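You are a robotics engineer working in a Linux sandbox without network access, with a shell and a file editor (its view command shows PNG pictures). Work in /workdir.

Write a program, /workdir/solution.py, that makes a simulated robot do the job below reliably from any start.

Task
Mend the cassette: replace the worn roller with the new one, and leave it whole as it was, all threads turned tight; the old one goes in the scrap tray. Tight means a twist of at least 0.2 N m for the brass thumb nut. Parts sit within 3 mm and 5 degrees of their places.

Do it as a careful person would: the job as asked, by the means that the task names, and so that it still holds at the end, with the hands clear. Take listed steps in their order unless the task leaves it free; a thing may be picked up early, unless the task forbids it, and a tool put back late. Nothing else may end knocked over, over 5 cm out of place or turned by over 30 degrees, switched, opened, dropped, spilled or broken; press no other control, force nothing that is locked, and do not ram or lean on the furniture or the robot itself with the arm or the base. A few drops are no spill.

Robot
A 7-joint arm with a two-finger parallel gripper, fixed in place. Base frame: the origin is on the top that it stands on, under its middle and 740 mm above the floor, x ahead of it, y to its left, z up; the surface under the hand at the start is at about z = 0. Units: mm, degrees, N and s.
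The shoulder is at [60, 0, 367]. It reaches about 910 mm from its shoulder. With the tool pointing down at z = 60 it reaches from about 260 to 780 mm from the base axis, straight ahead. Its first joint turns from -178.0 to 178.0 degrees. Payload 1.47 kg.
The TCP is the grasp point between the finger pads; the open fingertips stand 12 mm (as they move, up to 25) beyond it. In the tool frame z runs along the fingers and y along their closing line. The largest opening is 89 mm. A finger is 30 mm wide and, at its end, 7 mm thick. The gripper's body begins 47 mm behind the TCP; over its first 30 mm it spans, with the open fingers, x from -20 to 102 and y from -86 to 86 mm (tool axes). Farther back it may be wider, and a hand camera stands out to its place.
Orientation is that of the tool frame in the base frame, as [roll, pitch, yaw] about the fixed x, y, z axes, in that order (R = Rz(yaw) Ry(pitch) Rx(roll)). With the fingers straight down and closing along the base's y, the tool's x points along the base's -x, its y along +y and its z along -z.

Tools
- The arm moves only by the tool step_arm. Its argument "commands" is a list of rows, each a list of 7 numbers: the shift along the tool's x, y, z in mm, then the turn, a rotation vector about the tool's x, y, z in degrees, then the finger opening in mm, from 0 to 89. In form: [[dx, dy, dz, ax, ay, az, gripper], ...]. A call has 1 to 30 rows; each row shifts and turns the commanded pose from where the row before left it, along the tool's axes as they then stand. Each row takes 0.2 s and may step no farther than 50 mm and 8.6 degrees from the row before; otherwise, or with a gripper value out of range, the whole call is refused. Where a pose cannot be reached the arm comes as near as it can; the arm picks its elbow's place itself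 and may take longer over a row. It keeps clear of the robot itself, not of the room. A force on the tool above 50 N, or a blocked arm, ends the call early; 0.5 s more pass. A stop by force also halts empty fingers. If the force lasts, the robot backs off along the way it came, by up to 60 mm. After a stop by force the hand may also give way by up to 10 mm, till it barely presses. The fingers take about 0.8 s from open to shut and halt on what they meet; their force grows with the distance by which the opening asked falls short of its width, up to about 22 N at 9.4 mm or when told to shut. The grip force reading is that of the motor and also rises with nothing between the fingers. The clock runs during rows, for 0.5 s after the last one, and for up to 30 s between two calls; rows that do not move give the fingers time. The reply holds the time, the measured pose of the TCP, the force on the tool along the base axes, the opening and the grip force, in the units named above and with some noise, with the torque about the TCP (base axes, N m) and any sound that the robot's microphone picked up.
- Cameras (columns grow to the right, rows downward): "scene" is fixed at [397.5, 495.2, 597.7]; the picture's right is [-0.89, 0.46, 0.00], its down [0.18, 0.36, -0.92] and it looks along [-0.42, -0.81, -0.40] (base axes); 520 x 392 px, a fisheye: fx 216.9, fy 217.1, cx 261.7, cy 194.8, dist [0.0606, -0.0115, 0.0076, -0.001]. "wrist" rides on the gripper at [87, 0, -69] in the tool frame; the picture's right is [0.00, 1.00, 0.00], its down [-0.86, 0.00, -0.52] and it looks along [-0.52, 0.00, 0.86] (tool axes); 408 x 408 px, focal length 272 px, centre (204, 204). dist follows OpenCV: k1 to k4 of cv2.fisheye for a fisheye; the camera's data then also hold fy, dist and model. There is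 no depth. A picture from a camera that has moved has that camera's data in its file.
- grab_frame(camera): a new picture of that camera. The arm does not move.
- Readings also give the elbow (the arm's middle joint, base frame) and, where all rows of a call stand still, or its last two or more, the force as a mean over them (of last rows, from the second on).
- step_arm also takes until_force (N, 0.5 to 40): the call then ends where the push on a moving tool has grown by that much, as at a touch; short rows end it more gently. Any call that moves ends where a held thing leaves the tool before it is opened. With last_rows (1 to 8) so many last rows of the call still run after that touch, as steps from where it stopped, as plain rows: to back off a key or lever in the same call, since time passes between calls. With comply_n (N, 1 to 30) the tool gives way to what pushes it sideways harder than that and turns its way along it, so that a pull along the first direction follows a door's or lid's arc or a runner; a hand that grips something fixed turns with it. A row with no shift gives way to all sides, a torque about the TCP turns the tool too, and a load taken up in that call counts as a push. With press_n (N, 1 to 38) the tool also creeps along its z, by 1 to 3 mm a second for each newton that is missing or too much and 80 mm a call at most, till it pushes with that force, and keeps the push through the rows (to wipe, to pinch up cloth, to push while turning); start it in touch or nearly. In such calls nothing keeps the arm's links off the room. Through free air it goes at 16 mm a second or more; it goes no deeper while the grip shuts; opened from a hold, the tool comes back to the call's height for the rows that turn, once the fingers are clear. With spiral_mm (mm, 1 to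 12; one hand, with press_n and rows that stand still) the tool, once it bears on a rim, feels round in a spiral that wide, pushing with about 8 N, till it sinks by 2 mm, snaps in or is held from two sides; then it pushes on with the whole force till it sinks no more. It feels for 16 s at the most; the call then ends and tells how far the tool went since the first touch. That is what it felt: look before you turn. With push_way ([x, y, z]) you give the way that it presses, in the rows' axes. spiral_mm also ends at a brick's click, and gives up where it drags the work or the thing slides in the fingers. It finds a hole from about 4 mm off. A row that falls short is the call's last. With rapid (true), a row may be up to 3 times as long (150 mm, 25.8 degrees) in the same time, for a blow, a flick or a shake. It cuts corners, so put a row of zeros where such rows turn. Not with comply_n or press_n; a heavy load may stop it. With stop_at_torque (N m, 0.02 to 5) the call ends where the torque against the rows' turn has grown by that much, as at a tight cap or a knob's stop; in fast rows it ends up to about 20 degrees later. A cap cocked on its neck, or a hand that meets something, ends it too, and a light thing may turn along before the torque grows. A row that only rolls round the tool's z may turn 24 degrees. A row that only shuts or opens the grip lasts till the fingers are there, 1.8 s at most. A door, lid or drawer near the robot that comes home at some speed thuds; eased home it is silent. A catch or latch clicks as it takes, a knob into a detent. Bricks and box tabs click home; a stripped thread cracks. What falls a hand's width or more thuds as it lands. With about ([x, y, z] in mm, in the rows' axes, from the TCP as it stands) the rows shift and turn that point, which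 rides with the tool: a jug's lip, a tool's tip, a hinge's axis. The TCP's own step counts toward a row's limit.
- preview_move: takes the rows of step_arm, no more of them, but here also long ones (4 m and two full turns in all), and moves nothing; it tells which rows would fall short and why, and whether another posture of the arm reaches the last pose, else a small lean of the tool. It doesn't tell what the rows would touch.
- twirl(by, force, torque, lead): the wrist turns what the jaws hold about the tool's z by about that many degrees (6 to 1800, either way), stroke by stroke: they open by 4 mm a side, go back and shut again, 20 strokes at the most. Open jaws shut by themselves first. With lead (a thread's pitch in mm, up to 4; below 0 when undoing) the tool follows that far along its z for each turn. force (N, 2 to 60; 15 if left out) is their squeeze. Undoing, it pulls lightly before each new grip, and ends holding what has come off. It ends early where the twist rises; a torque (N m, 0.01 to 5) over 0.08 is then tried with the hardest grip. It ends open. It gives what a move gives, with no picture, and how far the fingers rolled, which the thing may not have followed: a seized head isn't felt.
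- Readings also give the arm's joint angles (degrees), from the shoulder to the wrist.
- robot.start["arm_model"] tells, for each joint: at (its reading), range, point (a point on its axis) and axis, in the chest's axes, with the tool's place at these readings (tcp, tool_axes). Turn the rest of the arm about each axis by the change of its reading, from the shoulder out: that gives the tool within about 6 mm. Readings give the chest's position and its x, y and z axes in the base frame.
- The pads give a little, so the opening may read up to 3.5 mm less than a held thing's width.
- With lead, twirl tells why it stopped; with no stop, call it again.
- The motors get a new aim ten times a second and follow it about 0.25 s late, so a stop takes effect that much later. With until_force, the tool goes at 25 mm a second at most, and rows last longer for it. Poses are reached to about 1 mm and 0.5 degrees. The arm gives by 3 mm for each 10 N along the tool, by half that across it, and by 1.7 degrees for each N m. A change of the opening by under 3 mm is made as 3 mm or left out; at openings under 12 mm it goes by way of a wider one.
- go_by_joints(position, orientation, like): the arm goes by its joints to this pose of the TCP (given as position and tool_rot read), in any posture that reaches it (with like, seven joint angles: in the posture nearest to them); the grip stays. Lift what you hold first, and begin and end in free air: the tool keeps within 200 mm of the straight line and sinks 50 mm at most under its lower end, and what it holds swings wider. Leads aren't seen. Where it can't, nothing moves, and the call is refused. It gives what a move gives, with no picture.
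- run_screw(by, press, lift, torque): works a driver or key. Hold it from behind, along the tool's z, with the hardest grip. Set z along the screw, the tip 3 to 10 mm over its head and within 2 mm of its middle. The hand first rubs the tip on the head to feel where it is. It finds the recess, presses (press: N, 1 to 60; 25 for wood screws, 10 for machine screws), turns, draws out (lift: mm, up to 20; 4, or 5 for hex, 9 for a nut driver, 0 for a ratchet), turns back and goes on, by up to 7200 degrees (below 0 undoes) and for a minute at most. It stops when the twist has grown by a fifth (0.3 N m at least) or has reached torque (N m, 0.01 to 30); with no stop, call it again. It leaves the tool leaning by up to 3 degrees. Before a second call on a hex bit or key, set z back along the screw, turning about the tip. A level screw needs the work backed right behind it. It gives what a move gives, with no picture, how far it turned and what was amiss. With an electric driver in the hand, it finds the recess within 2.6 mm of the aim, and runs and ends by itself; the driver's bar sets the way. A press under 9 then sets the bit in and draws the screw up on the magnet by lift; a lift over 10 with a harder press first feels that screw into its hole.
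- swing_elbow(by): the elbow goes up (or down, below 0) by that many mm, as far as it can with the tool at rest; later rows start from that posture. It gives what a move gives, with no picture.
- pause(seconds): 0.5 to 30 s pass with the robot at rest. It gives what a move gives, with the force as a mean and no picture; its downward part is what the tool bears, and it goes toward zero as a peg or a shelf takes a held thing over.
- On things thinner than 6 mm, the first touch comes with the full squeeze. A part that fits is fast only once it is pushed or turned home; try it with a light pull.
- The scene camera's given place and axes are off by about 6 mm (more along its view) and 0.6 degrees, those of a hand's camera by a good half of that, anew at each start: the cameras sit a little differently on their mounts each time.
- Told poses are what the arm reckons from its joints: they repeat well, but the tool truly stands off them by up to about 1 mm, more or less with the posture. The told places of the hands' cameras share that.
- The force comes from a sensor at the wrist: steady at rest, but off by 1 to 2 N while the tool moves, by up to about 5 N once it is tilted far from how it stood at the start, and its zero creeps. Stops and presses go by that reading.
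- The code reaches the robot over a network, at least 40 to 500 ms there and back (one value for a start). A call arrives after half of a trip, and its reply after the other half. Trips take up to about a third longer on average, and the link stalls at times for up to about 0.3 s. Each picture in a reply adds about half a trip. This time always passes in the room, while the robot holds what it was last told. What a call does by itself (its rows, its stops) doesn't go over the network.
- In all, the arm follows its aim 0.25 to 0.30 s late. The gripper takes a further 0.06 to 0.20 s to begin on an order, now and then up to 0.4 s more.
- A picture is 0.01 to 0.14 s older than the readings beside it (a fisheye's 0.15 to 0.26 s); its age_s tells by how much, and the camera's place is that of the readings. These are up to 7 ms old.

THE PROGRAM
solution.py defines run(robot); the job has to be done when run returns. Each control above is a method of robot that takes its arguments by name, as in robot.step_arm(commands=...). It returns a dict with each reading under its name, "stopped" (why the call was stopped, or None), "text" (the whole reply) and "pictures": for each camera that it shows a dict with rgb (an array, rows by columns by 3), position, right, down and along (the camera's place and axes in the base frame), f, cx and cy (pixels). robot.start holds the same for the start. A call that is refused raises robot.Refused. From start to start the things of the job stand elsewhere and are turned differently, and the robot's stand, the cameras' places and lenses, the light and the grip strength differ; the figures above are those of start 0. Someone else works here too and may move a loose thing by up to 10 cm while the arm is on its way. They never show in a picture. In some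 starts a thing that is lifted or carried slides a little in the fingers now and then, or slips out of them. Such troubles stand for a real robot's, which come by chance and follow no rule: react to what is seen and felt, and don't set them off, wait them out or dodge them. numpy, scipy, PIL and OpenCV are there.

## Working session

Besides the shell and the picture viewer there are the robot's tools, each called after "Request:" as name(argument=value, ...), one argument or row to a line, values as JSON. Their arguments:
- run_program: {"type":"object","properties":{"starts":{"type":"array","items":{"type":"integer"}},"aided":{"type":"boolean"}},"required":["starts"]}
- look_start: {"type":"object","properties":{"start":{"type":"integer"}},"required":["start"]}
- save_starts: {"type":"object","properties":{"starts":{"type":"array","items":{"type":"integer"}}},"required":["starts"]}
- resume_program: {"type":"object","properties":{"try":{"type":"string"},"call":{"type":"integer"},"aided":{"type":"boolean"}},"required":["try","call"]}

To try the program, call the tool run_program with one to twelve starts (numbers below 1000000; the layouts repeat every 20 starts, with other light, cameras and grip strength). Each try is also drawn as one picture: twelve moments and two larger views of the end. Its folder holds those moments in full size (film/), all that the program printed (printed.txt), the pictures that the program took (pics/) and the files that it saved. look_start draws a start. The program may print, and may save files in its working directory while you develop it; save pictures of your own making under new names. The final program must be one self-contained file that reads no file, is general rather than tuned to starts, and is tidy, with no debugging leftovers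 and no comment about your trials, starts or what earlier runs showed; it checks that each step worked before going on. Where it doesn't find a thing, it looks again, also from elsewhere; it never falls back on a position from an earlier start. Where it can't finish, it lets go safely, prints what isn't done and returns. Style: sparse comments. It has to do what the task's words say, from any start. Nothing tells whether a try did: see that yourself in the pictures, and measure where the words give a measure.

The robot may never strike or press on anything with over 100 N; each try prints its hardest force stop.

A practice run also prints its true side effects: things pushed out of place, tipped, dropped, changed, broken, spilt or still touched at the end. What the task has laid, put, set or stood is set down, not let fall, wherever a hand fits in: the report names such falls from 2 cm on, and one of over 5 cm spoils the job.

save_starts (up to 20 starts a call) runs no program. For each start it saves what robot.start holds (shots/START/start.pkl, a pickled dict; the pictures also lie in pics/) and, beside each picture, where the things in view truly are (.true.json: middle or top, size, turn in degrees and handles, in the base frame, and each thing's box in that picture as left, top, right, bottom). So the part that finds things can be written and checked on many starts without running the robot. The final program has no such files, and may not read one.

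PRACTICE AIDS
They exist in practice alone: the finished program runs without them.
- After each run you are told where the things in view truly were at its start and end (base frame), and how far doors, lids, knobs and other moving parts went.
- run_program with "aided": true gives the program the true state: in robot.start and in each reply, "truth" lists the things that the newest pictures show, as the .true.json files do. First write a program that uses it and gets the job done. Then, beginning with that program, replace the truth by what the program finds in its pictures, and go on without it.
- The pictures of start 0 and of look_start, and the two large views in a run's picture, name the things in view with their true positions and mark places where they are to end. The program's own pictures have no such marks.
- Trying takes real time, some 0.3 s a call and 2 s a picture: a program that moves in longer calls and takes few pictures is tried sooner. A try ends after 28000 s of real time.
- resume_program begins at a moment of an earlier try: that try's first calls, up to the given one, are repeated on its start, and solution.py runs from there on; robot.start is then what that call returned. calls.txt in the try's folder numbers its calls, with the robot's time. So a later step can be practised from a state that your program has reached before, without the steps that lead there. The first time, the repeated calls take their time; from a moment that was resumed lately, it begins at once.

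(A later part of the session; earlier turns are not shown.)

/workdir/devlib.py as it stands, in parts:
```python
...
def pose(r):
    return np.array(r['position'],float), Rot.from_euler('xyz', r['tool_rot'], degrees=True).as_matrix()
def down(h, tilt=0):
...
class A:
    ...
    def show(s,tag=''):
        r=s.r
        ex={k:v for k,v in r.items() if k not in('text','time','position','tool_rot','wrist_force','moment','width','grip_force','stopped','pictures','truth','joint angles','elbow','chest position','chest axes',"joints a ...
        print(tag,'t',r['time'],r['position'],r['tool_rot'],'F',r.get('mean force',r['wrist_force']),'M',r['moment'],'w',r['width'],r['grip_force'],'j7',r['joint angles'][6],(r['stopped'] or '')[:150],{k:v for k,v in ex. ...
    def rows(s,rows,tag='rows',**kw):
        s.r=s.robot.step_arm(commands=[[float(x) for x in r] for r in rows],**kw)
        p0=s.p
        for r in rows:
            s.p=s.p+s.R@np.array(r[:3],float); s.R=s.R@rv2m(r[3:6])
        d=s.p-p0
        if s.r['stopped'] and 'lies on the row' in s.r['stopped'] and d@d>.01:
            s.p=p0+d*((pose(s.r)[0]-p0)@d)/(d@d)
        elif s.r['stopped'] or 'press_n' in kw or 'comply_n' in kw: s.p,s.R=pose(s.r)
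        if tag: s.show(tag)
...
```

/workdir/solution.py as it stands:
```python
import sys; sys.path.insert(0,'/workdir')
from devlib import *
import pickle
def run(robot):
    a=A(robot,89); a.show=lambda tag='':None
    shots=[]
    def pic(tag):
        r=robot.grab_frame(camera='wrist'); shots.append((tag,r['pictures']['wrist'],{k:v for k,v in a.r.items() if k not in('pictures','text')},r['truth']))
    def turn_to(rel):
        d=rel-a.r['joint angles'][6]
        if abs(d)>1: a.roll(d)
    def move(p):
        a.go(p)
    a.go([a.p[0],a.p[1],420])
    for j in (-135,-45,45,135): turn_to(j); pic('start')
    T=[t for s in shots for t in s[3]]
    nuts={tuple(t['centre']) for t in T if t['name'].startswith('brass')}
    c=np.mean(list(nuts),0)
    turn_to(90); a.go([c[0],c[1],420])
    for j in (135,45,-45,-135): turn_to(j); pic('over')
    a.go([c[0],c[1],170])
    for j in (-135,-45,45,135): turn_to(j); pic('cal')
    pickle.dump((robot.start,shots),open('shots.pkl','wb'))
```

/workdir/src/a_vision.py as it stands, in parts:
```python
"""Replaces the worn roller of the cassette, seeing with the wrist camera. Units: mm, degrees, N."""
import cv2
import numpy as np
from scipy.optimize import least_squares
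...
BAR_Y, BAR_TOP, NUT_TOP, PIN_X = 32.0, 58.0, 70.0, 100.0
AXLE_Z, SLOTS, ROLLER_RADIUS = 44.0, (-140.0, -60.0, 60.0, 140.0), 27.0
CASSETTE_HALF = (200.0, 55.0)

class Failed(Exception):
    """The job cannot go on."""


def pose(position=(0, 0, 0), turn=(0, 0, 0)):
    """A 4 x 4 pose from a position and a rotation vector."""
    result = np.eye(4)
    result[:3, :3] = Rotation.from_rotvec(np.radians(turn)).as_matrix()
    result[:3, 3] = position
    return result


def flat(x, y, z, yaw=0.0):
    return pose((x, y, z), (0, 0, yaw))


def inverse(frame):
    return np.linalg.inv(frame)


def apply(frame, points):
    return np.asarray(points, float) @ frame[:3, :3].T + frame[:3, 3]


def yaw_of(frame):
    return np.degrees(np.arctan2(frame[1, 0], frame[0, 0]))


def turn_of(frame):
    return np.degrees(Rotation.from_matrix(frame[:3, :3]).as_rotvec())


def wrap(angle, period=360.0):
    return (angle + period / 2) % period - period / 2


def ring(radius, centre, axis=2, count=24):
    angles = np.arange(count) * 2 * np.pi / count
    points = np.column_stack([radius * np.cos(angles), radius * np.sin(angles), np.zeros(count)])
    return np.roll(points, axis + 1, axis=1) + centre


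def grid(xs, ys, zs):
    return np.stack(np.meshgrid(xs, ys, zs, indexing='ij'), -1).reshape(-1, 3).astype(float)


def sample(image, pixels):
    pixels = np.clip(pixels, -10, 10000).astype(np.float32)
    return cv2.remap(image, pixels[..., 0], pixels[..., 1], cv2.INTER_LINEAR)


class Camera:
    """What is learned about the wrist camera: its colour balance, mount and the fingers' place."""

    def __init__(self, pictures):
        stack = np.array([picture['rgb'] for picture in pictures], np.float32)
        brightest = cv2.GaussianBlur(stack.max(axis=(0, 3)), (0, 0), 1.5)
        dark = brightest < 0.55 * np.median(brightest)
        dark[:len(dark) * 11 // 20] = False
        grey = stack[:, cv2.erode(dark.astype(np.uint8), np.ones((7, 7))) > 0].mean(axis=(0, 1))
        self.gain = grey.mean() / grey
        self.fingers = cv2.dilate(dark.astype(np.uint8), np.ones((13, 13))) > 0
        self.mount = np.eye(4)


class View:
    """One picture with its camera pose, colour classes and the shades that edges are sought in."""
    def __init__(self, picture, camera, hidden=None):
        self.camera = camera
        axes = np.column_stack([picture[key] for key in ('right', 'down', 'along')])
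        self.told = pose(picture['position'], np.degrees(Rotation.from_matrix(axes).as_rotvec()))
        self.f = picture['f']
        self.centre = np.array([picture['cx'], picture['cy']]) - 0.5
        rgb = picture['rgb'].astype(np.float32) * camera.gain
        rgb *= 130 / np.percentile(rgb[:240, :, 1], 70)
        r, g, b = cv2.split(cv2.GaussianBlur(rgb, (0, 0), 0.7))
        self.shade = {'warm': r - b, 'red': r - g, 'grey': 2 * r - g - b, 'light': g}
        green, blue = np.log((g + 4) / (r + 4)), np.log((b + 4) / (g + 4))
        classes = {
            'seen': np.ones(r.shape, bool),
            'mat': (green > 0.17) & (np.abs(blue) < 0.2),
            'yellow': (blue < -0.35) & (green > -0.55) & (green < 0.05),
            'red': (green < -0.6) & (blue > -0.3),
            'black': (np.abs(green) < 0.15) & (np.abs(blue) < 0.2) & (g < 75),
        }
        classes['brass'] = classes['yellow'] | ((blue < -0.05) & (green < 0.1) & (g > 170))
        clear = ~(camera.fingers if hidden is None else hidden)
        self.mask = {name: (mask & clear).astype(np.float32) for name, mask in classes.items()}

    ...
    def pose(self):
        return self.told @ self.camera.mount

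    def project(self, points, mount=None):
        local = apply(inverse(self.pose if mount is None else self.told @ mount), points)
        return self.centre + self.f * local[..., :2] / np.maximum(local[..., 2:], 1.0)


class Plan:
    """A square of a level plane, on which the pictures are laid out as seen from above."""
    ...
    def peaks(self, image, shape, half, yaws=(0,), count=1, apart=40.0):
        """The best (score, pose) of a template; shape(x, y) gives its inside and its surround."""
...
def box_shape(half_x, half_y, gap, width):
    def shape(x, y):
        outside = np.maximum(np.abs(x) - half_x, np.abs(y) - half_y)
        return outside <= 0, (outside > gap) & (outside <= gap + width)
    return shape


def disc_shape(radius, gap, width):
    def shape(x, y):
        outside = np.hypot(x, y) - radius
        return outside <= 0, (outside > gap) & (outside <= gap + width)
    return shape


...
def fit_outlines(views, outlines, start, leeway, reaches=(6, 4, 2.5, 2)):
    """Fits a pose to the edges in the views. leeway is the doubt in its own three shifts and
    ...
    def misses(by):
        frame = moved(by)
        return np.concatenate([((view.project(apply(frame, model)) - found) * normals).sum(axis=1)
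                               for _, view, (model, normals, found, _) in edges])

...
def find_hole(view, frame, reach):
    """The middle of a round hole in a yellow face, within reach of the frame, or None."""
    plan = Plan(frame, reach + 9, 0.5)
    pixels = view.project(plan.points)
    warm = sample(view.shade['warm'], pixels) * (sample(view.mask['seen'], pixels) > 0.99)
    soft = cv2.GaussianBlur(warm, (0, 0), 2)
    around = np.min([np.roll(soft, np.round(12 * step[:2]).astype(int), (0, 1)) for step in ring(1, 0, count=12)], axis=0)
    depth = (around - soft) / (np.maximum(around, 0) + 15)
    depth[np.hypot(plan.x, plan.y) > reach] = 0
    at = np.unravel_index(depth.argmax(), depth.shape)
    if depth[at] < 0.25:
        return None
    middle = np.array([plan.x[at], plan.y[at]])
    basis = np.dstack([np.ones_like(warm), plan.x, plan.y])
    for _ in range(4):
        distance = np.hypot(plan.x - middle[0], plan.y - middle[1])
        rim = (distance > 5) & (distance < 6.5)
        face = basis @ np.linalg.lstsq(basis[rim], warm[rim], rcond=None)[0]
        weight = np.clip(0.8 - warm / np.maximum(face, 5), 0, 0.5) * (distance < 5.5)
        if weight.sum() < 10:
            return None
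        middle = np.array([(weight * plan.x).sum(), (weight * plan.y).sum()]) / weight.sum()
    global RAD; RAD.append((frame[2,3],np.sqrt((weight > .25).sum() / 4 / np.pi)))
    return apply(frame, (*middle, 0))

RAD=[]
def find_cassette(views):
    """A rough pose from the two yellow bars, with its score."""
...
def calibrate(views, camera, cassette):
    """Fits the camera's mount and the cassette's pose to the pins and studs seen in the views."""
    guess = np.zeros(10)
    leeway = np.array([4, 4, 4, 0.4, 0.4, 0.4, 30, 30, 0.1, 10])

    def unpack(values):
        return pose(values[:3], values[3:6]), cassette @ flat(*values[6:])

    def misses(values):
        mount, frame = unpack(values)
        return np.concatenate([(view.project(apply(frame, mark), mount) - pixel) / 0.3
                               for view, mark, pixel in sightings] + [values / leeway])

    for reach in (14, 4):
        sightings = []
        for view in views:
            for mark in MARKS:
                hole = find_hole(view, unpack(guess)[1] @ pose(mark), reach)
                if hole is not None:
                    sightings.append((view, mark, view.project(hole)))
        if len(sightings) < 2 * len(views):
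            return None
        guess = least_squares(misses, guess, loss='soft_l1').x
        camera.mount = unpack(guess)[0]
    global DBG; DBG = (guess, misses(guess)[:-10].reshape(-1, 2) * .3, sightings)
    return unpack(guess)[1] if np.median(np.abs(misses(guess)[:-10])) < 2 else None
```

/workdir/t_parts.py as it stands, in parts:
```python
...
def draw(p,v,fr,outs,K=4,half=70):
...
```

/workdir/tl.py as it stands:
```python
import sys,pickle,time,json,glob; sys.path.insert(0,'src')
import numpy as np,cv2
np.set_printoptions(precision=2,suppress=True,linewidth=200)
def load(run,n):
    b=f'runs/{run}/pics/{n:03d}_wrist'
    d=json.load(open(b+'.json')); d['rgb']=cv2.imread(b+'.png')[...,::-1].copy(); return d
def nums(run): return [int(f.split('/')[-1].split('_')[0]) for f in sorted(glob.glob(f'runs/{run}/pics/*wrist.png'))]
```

View /workdir/tmp/m.png

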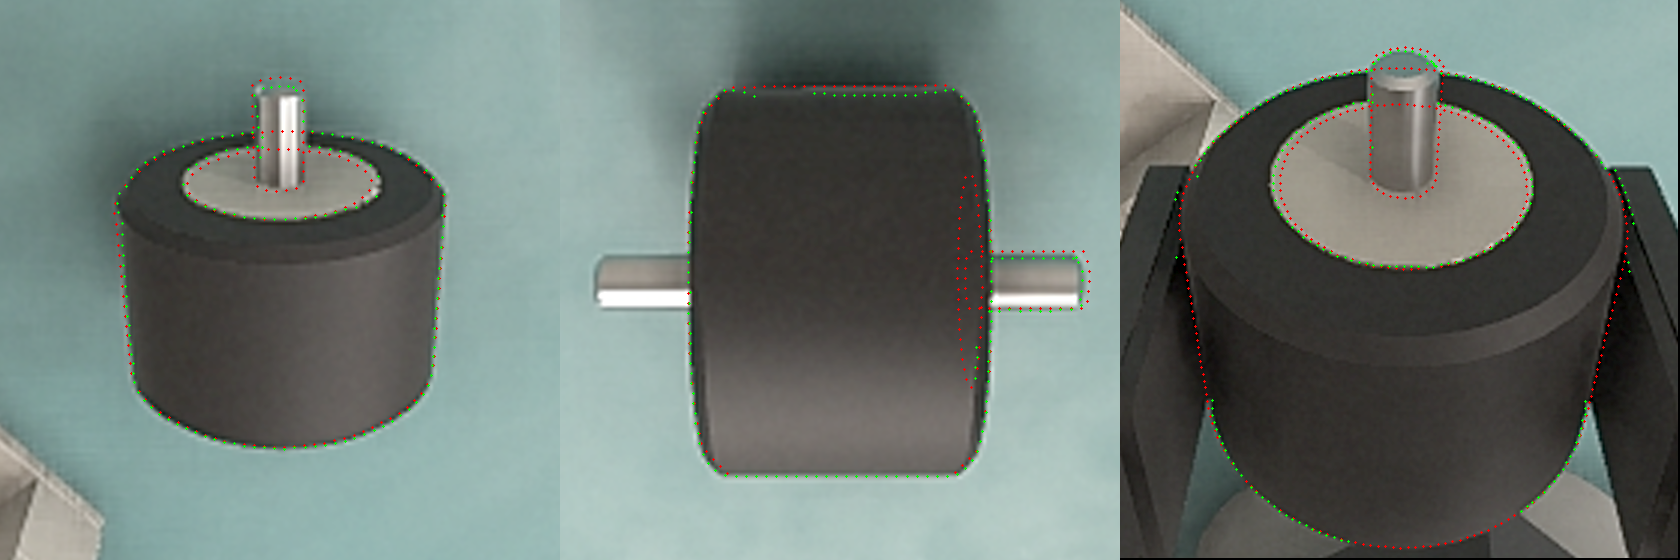

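```bash
cd /workdir; cat > t_p2.py <<'E'
from t_parts import *
for s in range(10):
    st,sh=pickle.load(open(f'runs/011_start{s}/shots.pkl','rb'))
    T=st['truth']+[t for x in sh for t in x[3]]
    print(s,{(t['name'][:5],tuple(t['centre'])) for t in T if 'centre' in t and (t['name'].startswith('scrap') or t['name']=='roller' and t['centre'][2]<35)})
none=np.zeros((408,408),bool)
mount=pose((86.7,0,-69.8)); mount[:3,:3]=np.array([[0,1,0],[-.856,0,-.517],[-.517,0,.856]]).T
def mk(run,n,hid=none):
    p=load(run,n); v=View(p,cam,hid); v.shade['glow']=v.shade['red']+v.shade['light']; return p,v,v.told@inverse(mount)
def pad(t): return cv2.resize(t,(540,540))
tiles=[]
def roller(w=18,c=2,hub=16.2,hx=18.3):
    body=np.vstack([ring(r,(x,0,0),0,48) for x,r in ((-w,27-c),(-w+c,27),(w-c,27),(w,27-c))])
    return [(body,'light',-1),(ring(hub,(hx,0,0),0,48),'light',1)]
p,v,tool=mk('007_start12',277)
fr,met=fit_outlines([v],roller(),tool@pose((0,0,15),(180,0,0)),(3,1,3,0,3,1)); print('roller',(inverse(tool)@fr)[:3,3],turn_of(pose(turn=(180,0,0))@inverse(tool)@fr),met); tiles.append(pad(draw(p,v,fr,roller(),3,90)))
NUT=[(np.vstack([ring(14,(0,0,z),2,48) for z in (0,-12)]),'warm',1),(ring(3.2,0),'glow',-1)]
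p,v,tool=mk('008_start12',369)
fr,met=fit_outlines([v],NUT,tool@pose((0,0,15),(180,0,0)),(3,1,3,0,3,0)); print('nut',tool[:3,3],(inverse(tool)@fr)[:3,3],turn_of(pose(turn=(180,0,0))@inverse(tool)@fr),met); tiles.append(pad(draw(p,v,fr,NUT,6,45)))
p,v,tool=mk('008_start12',363)
fr,met=fit_outlines([v],NUT,flat(400,-59,12),(5,5,1,0,0,0)); print('nut mat',fr[:3,3],met); tiles.append(pad(draw(p,v,fr,NUT,8,32)))
BAR=[(grid(np.linspace(-165,165,23),(-9,9),(-8,0)),'warm',1)]+[(ring(r,(x,0,0)),'warm',-1) for x,r in ((0,3.6),(-100,2.7),(100,2.7))]
p,v,tool=mk('007_start12',315)
fr,met=fit_outlines([v],BAR,tool@pose((0,0,19),(180,0,0)),(3,1,3,1,3,2)); print('bar',tool[:3,3],(inverse(tool)@fr)[:3,3],turn_of(pose(turn=(180,0,0))@inverse(tool)@fr),met); tiles.append(pad(draw(p,v,fr,BAR,4,60)))
p,v,tool=mk('006_start12',238)
fr,met=fit_outlines([v],BAR,flat(*tool[:2,3],8,yaw_of(tool)),(5,5,1,0,0,3)); print('bar mat',tool[:3,3],fr[:3,3],yaw_of(fr),met); tiles.append(pad(draw(p,v,fr,BAR,2,170)))
TRAY=[(np.vstack([ring(8,c) for c in grid((-57,57),(-57,57),(0,40))]),'red',1)]
p,v,tool=mk('006_start12',261)
fr,met=fit_outlines([v],TRAY,flat(310,490,0,0),(5,5,1,0,0,3)); print('tray',fr[:3,3],yaw_of(fr),met); tiles.append(pad(draw(p,v,fr,TRAY,2,135)))
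cv2.imwrite('tmp/m.png',np.vstack([np.hstack(tiles[:3]),np.hstack(tiles[3:])]))
E
python3 t_p2.py; grep -n -i "277\|315\|369" runs/007_start12/calls.txt runs/008_start12/calls.txt | head; head -c 1500 runs/007_start12/printed.txt
```

```text
0.9814918637275696 [328.   195.07   0.  ] 89.99999999999999
[329.53 190.04  -0.04] 90.02834283745605 [-1.97  0.83  4.65  0.02 -0.36 -0.09 -5.03 -1.53 -0.04  0.03] 30 0.4599266660749102
0 {('rolle', (497.0, -184.0, 27.0)), ('scrap', (707.0, 339.0, 20.0))}
1 {('scrap', (260.0, 740.0, 20.0)), ('rolle', (338.0, 153.0, 27.0))}
2 {('rolle', (417.0, -76.0, 27.0)), ('scrap', (636.0, 410.0, 20.0))}
3 {('rolle', (332.0, -127.0, 27.0)), ('scrap', (707.0, 339.0, 20.0))}
4 {('scrap', (310.0, 690.0, 20.0)), ('rolle', (431.0, 200.0, 27.0))}
5 {('rolle', (380.0, 356.0, 27.0)), ('scrap', (260.0, 640.0, 20.0))}
6 {('scrap', (60.0, 310.0, 20.0)), ('rolle', (546.0, 444.0, 27.0))}
7 {('scrap', (260.0, 640.0, 20.0)), ('rolle', (127.0, 476.0, 27.0))}
8 {('scrap', (260.0, 640.0, 20.0)), ('rolle', (427.0, 33.0, 27.0))}
9 {('scrap', (690.0, 190.0, 20.0)), ('rolle', (190.0, 458.0, 27.0))}
roller [ 1.31  0.06 13.48] [-0.    0.25 -0.41] [0.51 0.9 ]
nut [399.85 -58.68 130.12] [-4.89  0.24 18.39] [-0.   -3.37  0.  ] [0.91 0.12]
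nut mat [398.79 -59.04  12.04] [0.9  0.94]
bar [ 499.92 -200.39  128.45] [-0.38  0.05 17.57] [0.   0.19 0.01] [0.92 0.89 1.   0.  ]
bar mat [ 501.23 -200.17  129.8 ] [ 501.43 -199.88    7.97] 90.06607011554564 [1. 1. 1. 1.]
tray [310.12 489.86  -1.4 ] 0.01321260370635368 [0.85]
runs/007_start12/calls.txt:177:177 277.5 s step_arm
runs/007_start12/calls.txt:178:178 277.7 s grab_frame
runs/007_start12/calls.txt:277:277 428.8 s grab_frame
runs/008_start12/calls.txt:177:177 277.5 s step_arm
runs/008_start12/calls.txt:178:178 277.7 s grab_frame
runs/008_start12/calls.txt:277:277 428.8 s grab_frame
runs/008_start12/calls.txt:315:315 498.1 s step_arm
runs/008_start12/calls.txt:369:369 583.9 s step_arm
go [330. 100. 150.] t 352.0 [329.3, 100.5, 149.8] [-179.6, -0.2, 59.6] F [-0.1, 0.0, -0.3] M [-0.01, 0.0, 0.01] w 74.8 0.0 j7 -57.8  
go [ 280. -207.  150.] t 355.5 [277.6, -207.3, 148.2] [-179.6, 0.3, -39.1] F [0.0, 0.2, 0.1] M [-0.04, 0.02, 0.01] w 74.8 0.1 j7 -13.7  
   truth [('roller', [330.0, 330.0, 44.0], -90.0, 0), ('roller', [330.0, 250.0, 44.0], -90.0, 0), ('roller', [280.0, -207.0, 27.0], 51.0, 79), ('roller', [330.0, 50.0, 44.0], -90.0, 0), ('roller', [290.0, -100.0, 20.0], -90.0, 0)]
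go [ 280. -207.   42.] t 357.3 [278.0, -206.7, 40.2] [-179.9, 0.1, -39.2] F [-0.3, 0.4, -0.1] M [-0.06, -0.03, 0.01] w 74.8 0.1 j7 24.6  
grip t 359.2 [278.2, -206.5, 40.7] [-179.8, 0.0, -39.2] F [-0.02, 0.38, 0.23] M [-0.03, -0.01, 0.0] w 53.6 21.2 j7 24.5  
go [ 280. -207.  150.] t 360.6 [277.4, -207.2, 148.1] [179.9, 0.4, -39.3] F [0.0, 0.0, -1.5] M [-0.01, -0.01, 0.01] w 53.6 20.3 j7 -16.4  
   truth [('roller', [330.0, 330.0, 44.0], -90.0, 0), ('roller', [330.0, 250.0, 44.0], -90.0, 0), ('roller', [279.0, -208.0, 135.0], 52.0, 79), ('roller', [330.0, 50.0, 44.0], -90.0, 0), ('roller', [290.0, -100.0, 20.0], -90.0, 0)]
go [330. 130. 150.] t 363.7 [329.1, 130.7, 150.0] [-179.9, 0.0, -0.4] F [0.0, -0.2, -1.0] M [0.03, 0.0, 0.02] w 53.6 21.1 j7 -1.7  
go [330. 130.  85.] t 365.3 [329.5, 130.3, 84.8] [-179.7, 0.0, -0.2] F [-0.2, 0.2, -1.3] M [-0.04, -0.02, 0.0] w 53.6 21.4 j7 -2.1  
== roller 0 0
go [330. 130.  78.] t 366.3 [329.9, 129.9, 78.2] [-179.7, 0.0, -0.2] F [0.0, 0.1, -1.1] 
```

View /workdir/tmp/m.png

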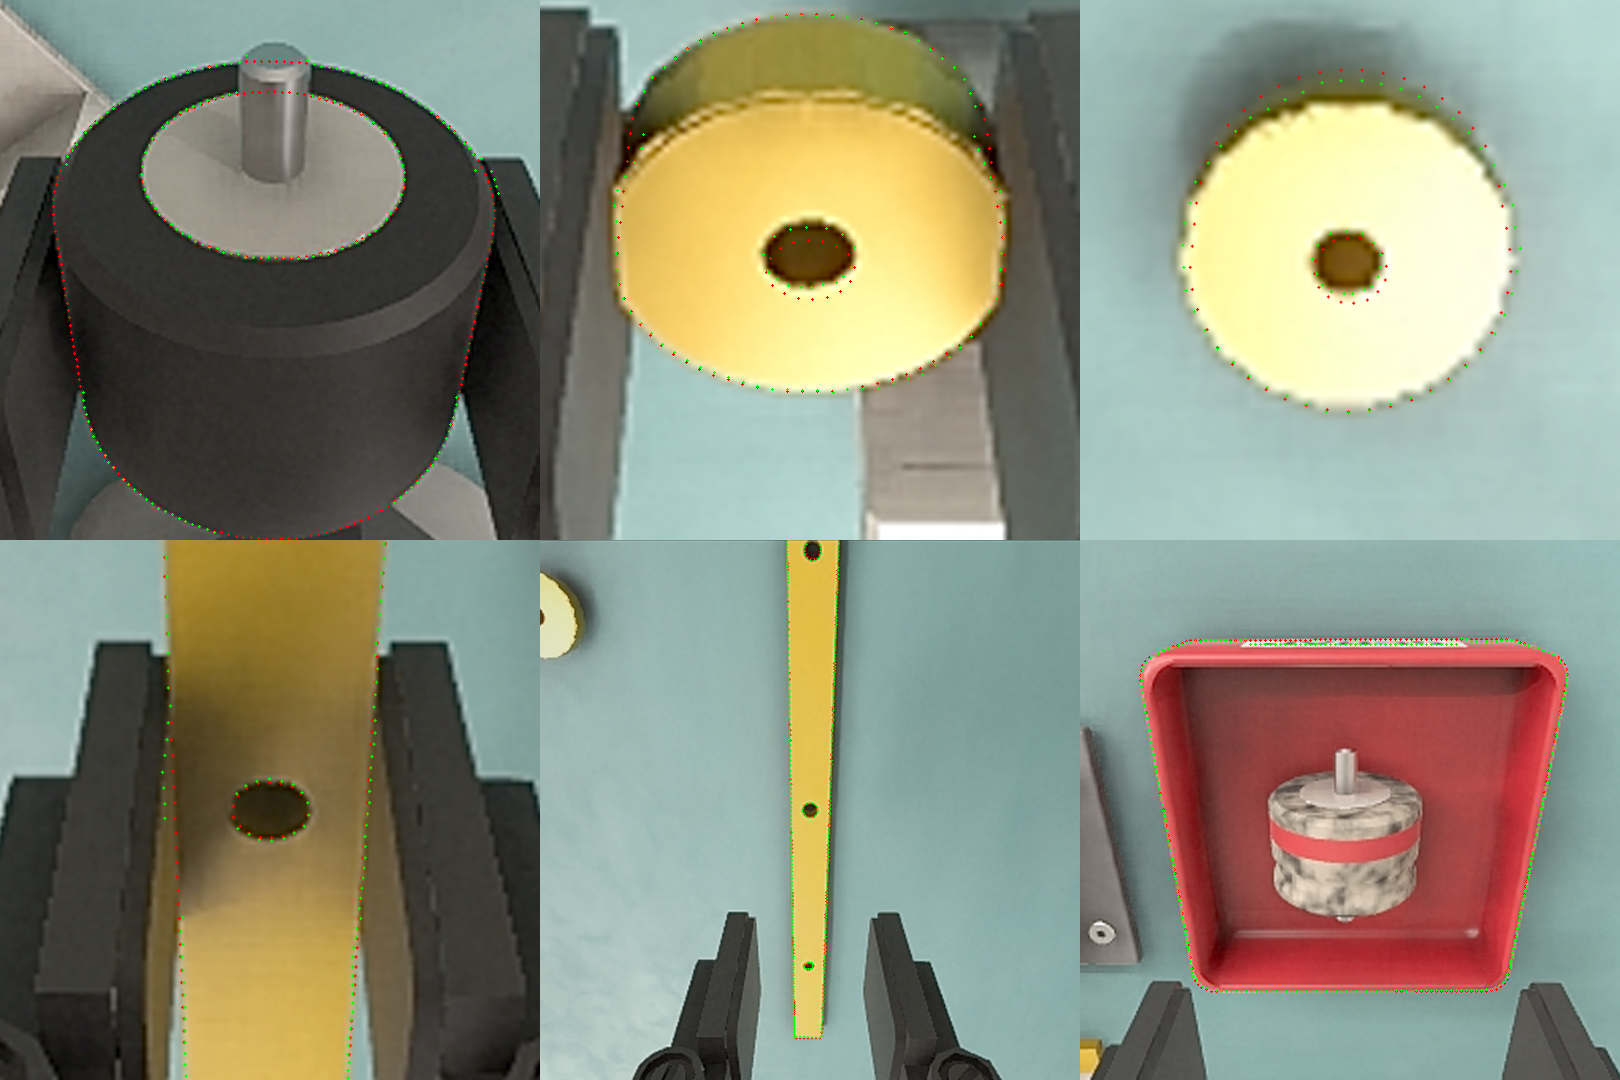

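```bash
cd /workdir; cat > t_p3.py <<'E'
import io,contextlib
with contextlib.redirect_stdout(io.StringIO()):
    from t_p2 import *
print(nums('004_start12'))
tiles=[]
for r,z in ((14,0),(14,-.7),(13.8,-.5),(14.2,-.7)):
  NUT=[(ring(r,(0,0,z),2,48),'warm',1),(ring(3.2,0),'glow',-1)]
  for run,n in [('008_start12',369),('008_start12',375),('008_start12',384),('008_start12',404)]+[('004_start12',n) for n in nums('004_start12')[-3:]]:
    p,v,tool=mk(run,n)
    fr,met=fit_outlines([v],NUT,tool@pose((0,0,15),(180,0,0)),(3,1,3,0,2,0)); print(r,z,n,tool[:3,3],(inverse(tool)@fr)[:3,3],turn_of(pose(turn=(180,0,0))@inverse(tool)@fr),met)
    if (r,z)==(14,-.7): tiles.append(cv2.resize(draw(p,v,fr,NUT,6,45),(400,400)))
  p,v,tool=mk('008_start12',363)
  fr,met=fit_outlines([v],NUT,flat(400,-59,12),(5,5,1,0,0,0)); print('nut mat',fr[:3,3],met)
  if (r,z)==(14,-.7): tiles.append(cv2.resize(draw(p,v,fr,NUT,8,32),(400,400)))
cv2.imwrite('tmp/m.png',np.vstack([np.hstack(tiles[:4]),np.hstack(tiles[4:])]))
E
python3 t_p3.py;  head -c 1500 runs/008_start12/printed.txt
```

```text
[106, 109, 112, 114, 116, 118]
14 0 369 [399.85 -58.68 130.12] [-0.42  0.13 15.69] [-0.    0.59 -0.  ] [0.9 1. ]
14 0 375 [297.39 190.03  91.24] [-1.33  0.04 16.11] [-0.    0.08 -0.  ] [0.86 1.  ]
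14 0 384 [299.62 190.49  99.15] [-2.01  0.05 17.48] [-0.   -0.98 -0.  ] [0.9 1. ]
14 0 404 [297.77 189.52  92.55] [-1.01  0.1  17.5 ] [-0.    0.24  0.  ] [0.65 1.  ]
14 0 114 [297.34 188.86 103.42] [-1.59  0.08 13.27] [-0.    0.97 -0.  ] [0.82 1.  ]
14 0 116 [298.3  190.26 130.25] [-2.07  0.06 13.63] [-0.    0.59 -0.  ] [0.88 1.  ]
14 0 118 [298.16 189.54 130.43] [-2.31  0.03 14.  ] [-0.    1.58 -0.  ] [0.77 1.  ]
nut mat [399.52 -58.63  12.12] [0.6 1. ]
14 -0.7 369 [399.85 -58.68 130.12] [-0.63  0.11 15.33] [-0.    0.98 -0.  ] [0.95 1.  ]
14 -0.7 375 [297.39 190.03  91.24] [-1.65  0.06 15.88] [-0.    0.82 -0.  ] [0.88 1.  ]
14 -0.7 384 [299.62 190.49  99.15] [-2.23  0.08 17.13] [-0.   -0.51 -0.  ] [0.9 1. ]
14 -0.7 404 [297.77 189.52  92.55] [-1.19  0.03 17.29] [-0.    1.25  0.  ] [0.65 1.  ]
14 -0.7 114 [297.34 188.86 103.42] [-1.87  0.04 13.14] [-0.    2.33 -0.  ] [0.81 1.  ]
14 -0.7 116 [298.3  190.26 130.25] [-1.76  0.05 12.91] [-0.    1.03 -0.  ] [0.89 1.  ]
14 -0.7 118 [298.16 189.54 130.43] [-2.3   0.08 13.51] [-0.    1.97 -0.  ] [0.82 1.  ]
nut mat [399.54 -58.43  12.19] [0.44 1.  ]
13.8 -0.5 369 [399.85 -58.68 130.12] [ 0.43  0.07 14.51] [-0.    1.08 -0.  ] [0.93 1.  ]
13.8 -0.5 375 [297.39 190.03  91.24] [-0.72  0.03 15.17] [-0.    1.03 -0.  ] [0.89 1.  ]
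13.8 -0.5 384 [299.62 190.49  99.15] [-1.54  0.06 16.66] [-0.   -0.12 -0.  ] [0.96 1.  ]
13.8 -0.5 404 [297.77 189.52  92.55] [-0.23  0.02 16.46] [-0.    1.14  0.  ] [0.65 1.  ]
13.8 -0.5 114 [297.34 188.86 103.42] [-0.85  0.02 12.33] [-0.    2.21 -0.  ] [0.82 1.  ]
13.8 -0.5 116 [298.3  190.26 130.25] [-1.04  0.   12.45] [-0.    1.36 -0.  ] [0.9 1. ]
13.8 -0.5 118 [298.16 189.54 130.43] [-1.36  0.04 12.82] [-0.   2.1 -0. ] [0.81 1.  ]
nut mat [399.5  -58.38  12.18] [0.29 1.  ]
14.2 -0.7 369 [399.85 -58.68 130.12] [-1.4   0.1  16.12] [-0.    0.71 -0.  ] [0.9 1. ]
14.2 -0.7 375 [297.39 190.03  91.24] [-2.42  0.07 16.61] [-0.    0.42 -0.  ] [0.85 1.  ]
14.2 -0.7 384 [299.62 190.49  99.15] [-3.02  0.08 17.89] [-0.   -0.86 -0.  ] [0.86 1.  ]
14.2 -0.7 404 [297.77 189.52  92.55] [-2.06  0.03 18.16] [-0.    0.96  0.  ] [0.64 1.  ]
14.2 -0.7 114 [297.34 188.86 103.42] [-2.79  0.07 13.95] [-0.    1.87 -0.  ] [0.81 1.  ]
14.2 -0.7 116 [298.3  190.26 130.25] [-2.61  0.07 13.69] [-0.    0.76 -0.  ] [0.86 1.  ]
14.2 -0.7 118 [298.16 189.54 130.43] [-2.92  0.11 14.11] [-0.   1.3 -0. ] [0.69 1.  ]
nut mat [399.65 -58.57  12.21] [0.61 1.  ]
go [400. -59. 130.] t 496.4 [400.2, -58.2, 129.6] [-179.8, 0.1, 0.1] F [0.0, 0.1, -0.2] M [-0.03, 0.01, 0.01] w 39.6 0.0 j7 -21.7  
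   truth [('brass ', [400.0, -59.0, 6.0], -140.0, 0), ('brass ', [399.0, -121.0, 6.0], -164.0, 0)]
go [400. -59.  60.] t 498.1 [400.0, -59.0, 59.6] [179.7, 0.0, 0.0] F [0.2, 0.3, -0.1] M [-0.05, 0.04, 0.01] w 39.6 0.1 j7 -48.4  
go [400. -59.  60.] t 499.1 [400.1, -59.3, 61.0] [-179.8, 0.2, 0.1] F [-0.2, 0.4, -0.1] M [-0.07, -0.03, 0.01] w 39.6 0.1 j7 -48.4  
go [400. -59.  27.] t 500.2 [399.9, -59.3, 26.9] [-179.8, 0.2, 0.1] F [0.0, 0.3, -0.1] M [-0.03, 0.01, 0.01] w 39.6 0.1 j7 -59.9  
grip t 501.6 [399.7, -59.5, 27.0] [-179.9, 0.2, 0.1] F [-0.15, 0.21, -0.06] M [-0.02, 0.01, 0.01] w 27.2 20.6 j7 -59.9  
go [400. -59. 130.] t 503.1 [399.5, -59.0, 130.0] [-179.9, -0.1, 0.0] F [0.2, 0.2, -0.5] M [-0.03, 0.03, 0.0] w 27.2 20.9 j7 -23.3  
   truth [('brass ', [400.0, -59.0, 109.0], -140.0, 0), ('brass ', [399.0, -121.0, 6.0], -164.0, 0)]
go [298. 190. 130.] t 506.5 [298.7, 189.3, 130.4] [-179.8, -0.2, 30.0] F [-0.2, 0.1, -0.5] M [-0.01, -0.03, 0.0] w 27.2 21.0 j7 -22.5  
roll -135 t 508.5 [298.8, 189.3, 130.4] [179.9, 0.0, 164.6] F [-0.2, 0.3, -0.6] M [-0.06, -0.01, 0.01] w 27.2 20.8 j7 -137.9  
go [298. 190. 102.] t 510.5 [297.5, 190.6, 102.2] [179.9, 0.0, 165.2] F [0.1, -0.1, -0.6] M [0.02, 0.03, 0.01] w 27.2 21.1 j7 -119.5  
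== nut 0 0
go [298. 190. 101.] t 511.5 [297.4, 190.3, 100.7] [-180.0, 0.0, 165.2] F [-0.2, -0.1, -0.2] M [0.02, -0.02, 0.0
```

View /workdir/tmp/m.png

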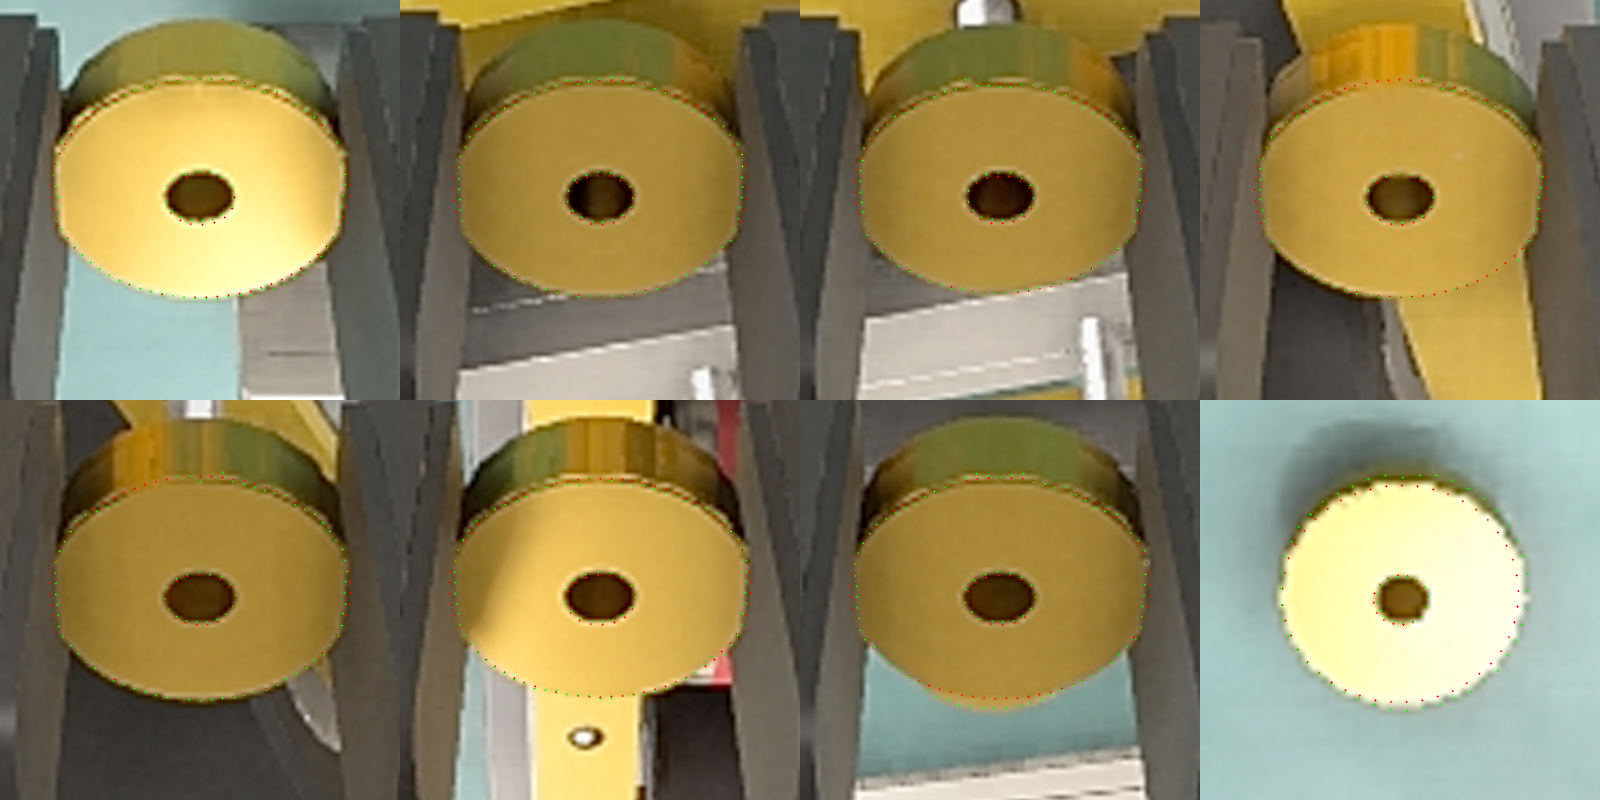

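```bash
cd /workdir; python3 - <<'E'
s=open('src/a_vision.py').read()
s=s.replace("    global RAD; RAD.append((frame[2,3],np.sqrt((weight > .25).sum() / 4 / np.pi)))\n","").replace("\nRAD=[]\n","\n")
s=s.replace("    global DBG; DBG = (guess, misses(guess)[:-10].reshape(-1, 2) * .3, sightings)\n","")
s=s.replace("'grey': 2 * r - g - b, 'light': g}","'grey': r - (g + b) / 2, 'light': r}")
s=s.replace("import cv2\n","from dataclasses import dataclass, replace\n\nimport cv2\n")
s=s.replace("        clear = ~(camera","        classes['thing'] = ~classes['mat']\n        clear = ~(camera")
s=s.replace('''class Failed(Exception):
    """The job cannot go on."""
''','''class Failed(Exception):
    """The job cannot go on."""


class Dropped(Exception):
    """The part has left the fingers."""
''')
open('src/a_vision.py','w').write(s)
E
cat > src/b_parts.py <<'E'


@dataclass(frozen=True, eq=False)
class Kind:
    """A sort of part. Its frame has z up and y along the line on which the fingers close."""
    outlines: list
    colour: str
    shape: object
    half: tuple
    yaws: tuple
    rest: float
    hold: float = 0.0
    opening: float = 0.0
    width: float = 0.0
    engage: float = 0.0
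    marks: tuple = ()


NUT = Kind([(ring(13.9, (0, 0, -0.4), count=48), 'warm', 1), (ring(3.2, 0), 'light', -1)],
           'brass', disc_shape(12, 9, 8), (14, 14), (0,), rest=12, hold=15.3, opening=38, width=27.2, engage=6)
BAR = Kind([(grid(np.linspace(-165, 165, 23), (-9, 9), (-8, 0)), 'warm', 1), (ring(3.6, 0), 'warm', -1)],
           'yellow', box_shape(165, 9, 8, 10), (165, 9), tuple(range(0, 180, 3)), rest=8, hold=19, opening=32,
           width=18, engage=20, marks=tuple((ring(2.7, (x, 0, 0)), 'warm', -1) for x in (-PIN_X, PIN_X)))
TREAD = np.vstack([ring(radius, (x, 0, 0), 0, 48) for x, radius in ((-18, 25), (-16, 27), (16, 27), (18, 25))])
ROLLER = Kind([(TREAD, 'grey', 1)], 'black', disc_shape(19, 26, 12), (34, 27), (0,), rest=ROLLER_RADIUS, hold=15,
              opening=66, width=53.6, engage=10, marks=((ring(16.2, (18.3, 0, 0), 0, 48), 'light', 1),))
WORN = replace(ROLLER, colour='thing')
TRAY = Kind([(np.vstack([ring(8, corner) for corner in grid((-57, 57), (-57, 57), (-40, 0))]), 'red', 1)],
            'red', box_shape(60, 60, 20, 15), (65, 65), tuple(range(0, 90, 6)), rest=40)
TRAY_FLOOR = 4.0


@dataclass(eq=False)
class Part:
    name: str
    kind: Kind
    frame: np.ndarray = None
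    seat: np.ndarray = None


def locate(kind, views, near, radius, level, allowed=lambda frame: True):
    """The pose of the part of this kind that lies at this level nearest to a point, or None."""
    span = kind.half[0] + 45
    plan = Plan(flat(near[0], near[1], level + kind.rest), radius + span, 2.5 if radius < 200 else 4.0)
    share, seen = plan.share(views, kind.colour)
    found = []
    for score, guess in plan.peaks(share, kind.shape, span, kind.yaws, count=8, apart=min(kind.half) + 15):
        if score < 0.35 or np.hypot(*(guess[:2, 3] - near[:2])) > radius or not allowed(guess):
            continue
        if kind is BAR:
            guess = centre_bar(views, guess)
        turns = range(0, 180, 30) if kind.outlines[0][0] is TREAD else (0,)
        leeway = (8, 8, 0.05, 0, 0, 0 if kind is NUT else 12)
        fits = [fit_outlines(views, kind.outlines, guess @ flat(0, 0, 0, turn), leeway, (8, 6, 4, 2.5, 2))
                for turn in turns]
        frame, met = max(fits, key=lambda fit: fit[1].sum())
        if met.min() > 0.4 and met.mean() > 0.62 and allowed(frame):
            found.append(frame)
    return min(found, key=lambda frame: np.hypot(*(frame[:2, 3] - near[:2])), default=None)


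def centre_bar(views, guess):
    """Shifts a bar's pose along it to where its three holes and its ends match best."""
    xs = np.arange(-330.0, 331.0)
    yellow, seen = np.zeros((2, len(xs)))
    for view in views:
        pixels = view.project(apply(guess, grid(xs, np.arange(-5, 5.1), (0,))).reshape(len(xs), -1, 3))
        visible = sample(view.mask['seen'], pixels).min(axis=1) > 0.99
        warm = sample(view.shade['warm'], pixels).clip(0, None).mean(axis=1)
        yellow += visible * warm / np.maximum(cv2.medianBlur(warm.clip(0, 255).astype(np.uint8), 21)[:, 0], 40)
        seen += visible
    yellow /= np.maximum(seen, 1)

    def mismatch(shift):
        model = 1.0 * (np.abs(xs - shift) < 165)
        for x in (-PIN_X, 0, PIN_X):
            model[np.abs(xs - shift - x) < 3] = 0.6
        return ((yellow - model) ** 2)[seen > 0].sum()

    return guess @ flat(min(np.arange(-150.0, 151.0), key=mismatch), 0, 0)


def worn_slot(views, cassette):
    """The place along the cassette of the roller that is not plain black, or None."""
    shares = []
    for x in SLOTS:
        plan = Plan(cassette @ flat(x, 0, AXLE_Z + ROLLER_RADIUS - 1), 14, 2.0)
        shares.append(plan.share(views, 'red')[0].mean() + 0.3 * (1 - plan.share(views, 'black')[0].mean()))
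    first, second = np.sort(shares)[::-1][:2]
    return SLOTS[int(np.argmax(shares))] if first > second + 0.08 else None


class Ground:
    """A map round the cassette: where the mat is bare, and how far off the big things stand."""

    def __init__(self, views, cassette):
        self.plan = plan = Plan(cassette, 650, 5.0)
        mat = plan.share(views, 'mat')[0] > 0.1
        self.from_cassette = np.maximum(np.abs(plan.x) - CASSETTE_HALF[0], np.abs(plan.y) - CASSETTE_HALF[1])
        self.bare = mat & (self.from_cassette > 25)
        other = ~mat & (self.from_cassette > 10) & (plan.share(views, 'red')[0] < 0.3)
        big = cv2.morphologyEx(other.astype(np.uint8), cv2.MORPH_OPEN,
                               cv2.getStructuringElement(cv2.MORPH_ELLIPSE, (19, 19)))
        self.room = (cv2.distanceTransform(1 - big, cv2.DIST_L2, 5)
                     - cv2.distanceTransform(big, cv2.DIST_L2, 5)) * plan.cell

    def at(self, layer, points):
        cells = (apply(inverse(self.plan.frame), points)[:, :2] - self.plan.axis[0]) / self.plan.cell
        return sample(layer.astype(np.float32), np.clip(cells, 0, len(layer) - 1)[None])[0]

    def reserve(self, kind, near):
        """Sets aside a bare place, parallel to the cassette, and gives the part's pose there."""
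        plan = self.plan
        reach = np.linalg.norm(plan.points[..., :2] - SHOULDER[:2], axis=2)
        cost = np.linalg.norm(plan.points[..., :2] - near[:2], axis=2) + 4 * (
            np.maximum(150 - self.room, 0) + np.maximum(reach - 650, 0) + np.maximum(310 - reach, 0))
        for margin in (28, 20):
            size = [2 * int((half + margin) / plan.cell) + 1 for half in kind.half[::-1]]
            fits = cv2.erode(self.bare.astype(np.uint8), np.ones(size), borderValue=0) > 0
            fits &= (reach > 240) & (reach < 700)
            if fits.any():
                at = np.unravel_index(np.where(fits, cost, np.inf).argmin(), cost.shape)
                self.bare &= ((np.abs(plan.x - plan.x[at]) > kind.half[0] + 5)
                              | (np.abs(plan.y - plan.y[at]) > kind.half[1] + 5))
                return plan.frame @ flat(plan.x[at], plan.y[at], kind.rest)
        raise Failed('there is no bare place to put a part down')
E
cat > src/c_arm.py <<'E'


SHOULDER = np.array([60.0, 0.0, 367.0])
FLIP = pose(turn=(180, 0, 0))
OPEN, SHUT_TIP = 89.0, 24.3


def raised(frame, by):
    return pose((0, 0, by)) @ frame


def at_height(frame, z):
    return raised(frame, z - frame[2, 3])


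def azimuth(point):
    return np.degrees(np.arctan2(point[1] - SHOULDER[1], point[0] - SHOULDER[0]))


def within_reach(tool, pivot=None):
    """Leans the tool about the pivot, as far as is needed to keep the elbow a little bent."""
    pivot = tool[:3, 3] if pivot is None else pivot
    bearing = flat(*pivot, azimuth(pivot))
    for lean in range(36):
        leaning = bearing @ pose(turn=(0, -lean, 0))
        result = leaning @ inverse(bearing) @ tool
        wrist = result[:3, 3] - 247 * result[:3, 2] - 76 * leaning[:3, 0]
        if np.linalg.norm(wrist - SHOULDER) < 638:
            break
    return result


class Arm:
    """Moves the tool by absolute poses; aim is the commanded pose that the rows build on."""

    def __init__(self, robot):
        self.robot, self.reading = robot, robot.start
        self.aim, self.doubt, self.turn_trust = self.pose, 0.05, 0.2
        self.opening, self.load = OPEN, None

    @property
    def pose(self):
        frame = pose(self.reading['position'])
        frame[:3, :3] = Rotation.from_euler('xyz', self.reading['tool_rot'], degrees=True).as_matrix()
        return frame

    @property
    def wrist_angle(self):
        return self.reading['joint angles'][6]

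    @property
    def force(self):
        return np.array(self.reading.get('mean force', self.reading['wrist_force']), float)

    def shift_rows(self, down=0.0, count=1):
        return [[0, 0, down / count, 0, 0, 0, self.opening]] * count

    def roll_rows(self, angle, step=24.0):
        count = int(np.ceil(abs(angle) / step))
        return [[0, 0, 0, 0, 0, angle / count, self.opening] for _ in range(count)]

    def grip_rows(self, opening):
        self.opening = opening
        return self.shift_rows()

    def run(self, rows, free=False, **options):
        """Runs the rows and tells whether they were stopped. Moves in free air correct the aim."""
        start = self.aim[:3, 3].copy()
        self.reading = self.robot.step_arm(commands=[[float(value) for value in row] for row in rows], **options)
        for row in rows:
            self.aim = self.aim @ pose(row[:3], row[3:6])
        way, told = self.aim[:3, 3] - start, self.pose
        stopped = bool(self.reading['stopped'])
        if stopped and 'until_force' in options and way @ way > 0.1:
            self.aim[:3, 3] = start + way * ((told[:3, 3] - start) @ way) / (way @ way)
            self.doubt += 0.1
        elif stopped or np.linalg.norm(told[:3, 3] - self.aim[:3, 3]) > 5:
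            self.aim, self.doubt, self.turn_trust = told, 0.2, 0.5
        elif free:
            self.doubt += 0.005 + (0.002 * np.linalg.norm(way)) ** 2
            trust = self.doubt / (self.doubt + 0.14)
            error = inverse(self.aim) @ told
            self.aim = self.aim @ pose(trust * error[:3, 3], self.turn_trust * turn_of(error))
            self.doubt *= 1 - trust
            self.turn_trust = max(0.12, self.turn_trust / (1 + self.turn_trust))
        if self.load is not None and self.reading['width'] < self.load.kind.width - 6:
            self.load = None
            raise Dropped()
        return stopped

    def grip(self, opening):
        if opening != self.opening:
            self.run(self.grip_rows(opening))

    def roll_to(self, wrist_angle):
        if abs(wrist_angle - self.wrist_angle) > 1:
            self.run(self.roll_rows(wrist_angle - self.wrist_angle), free=True)

    def wrist_angle_at(self, goal):
        swing = wrap(azimuth(goal[:3, 3]) - azimuth(self.aim[:3, 3]))
        return wrap(self.wrist_angle + swing - yaw_of(goal) + yaw_of(self.aim))

    def line(self, goal, step=45.0, **options):
        """Goes straight to the goal, turning the way that the wrist allows; True if stopped."""
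        for _ in range(20):
            start, end = self.aim[:3, 3], goal[:3, 3]
            swing = wrap(azimuth(end) - azimuth(start))
            turn = self.wrist_angle + swing - self.wrist_angle_at(goal)
            lean = turn_of(flat(0, 0, 0, -turn) @ goal @ inverse(self.aim))
            count = int(np.ceil(max(np.linalg.norm(end - start) / step, (abs(turn) + np.linalg.norm(lean)) / 8, 1)))
            nearest = min(300, *(np.linalg.norm((point - SHOULDER)[:2]) for point in (start, end)))
            rows, last = [], self.aim
            for part in np.arange(1, min(count, 30) + 1) / count:
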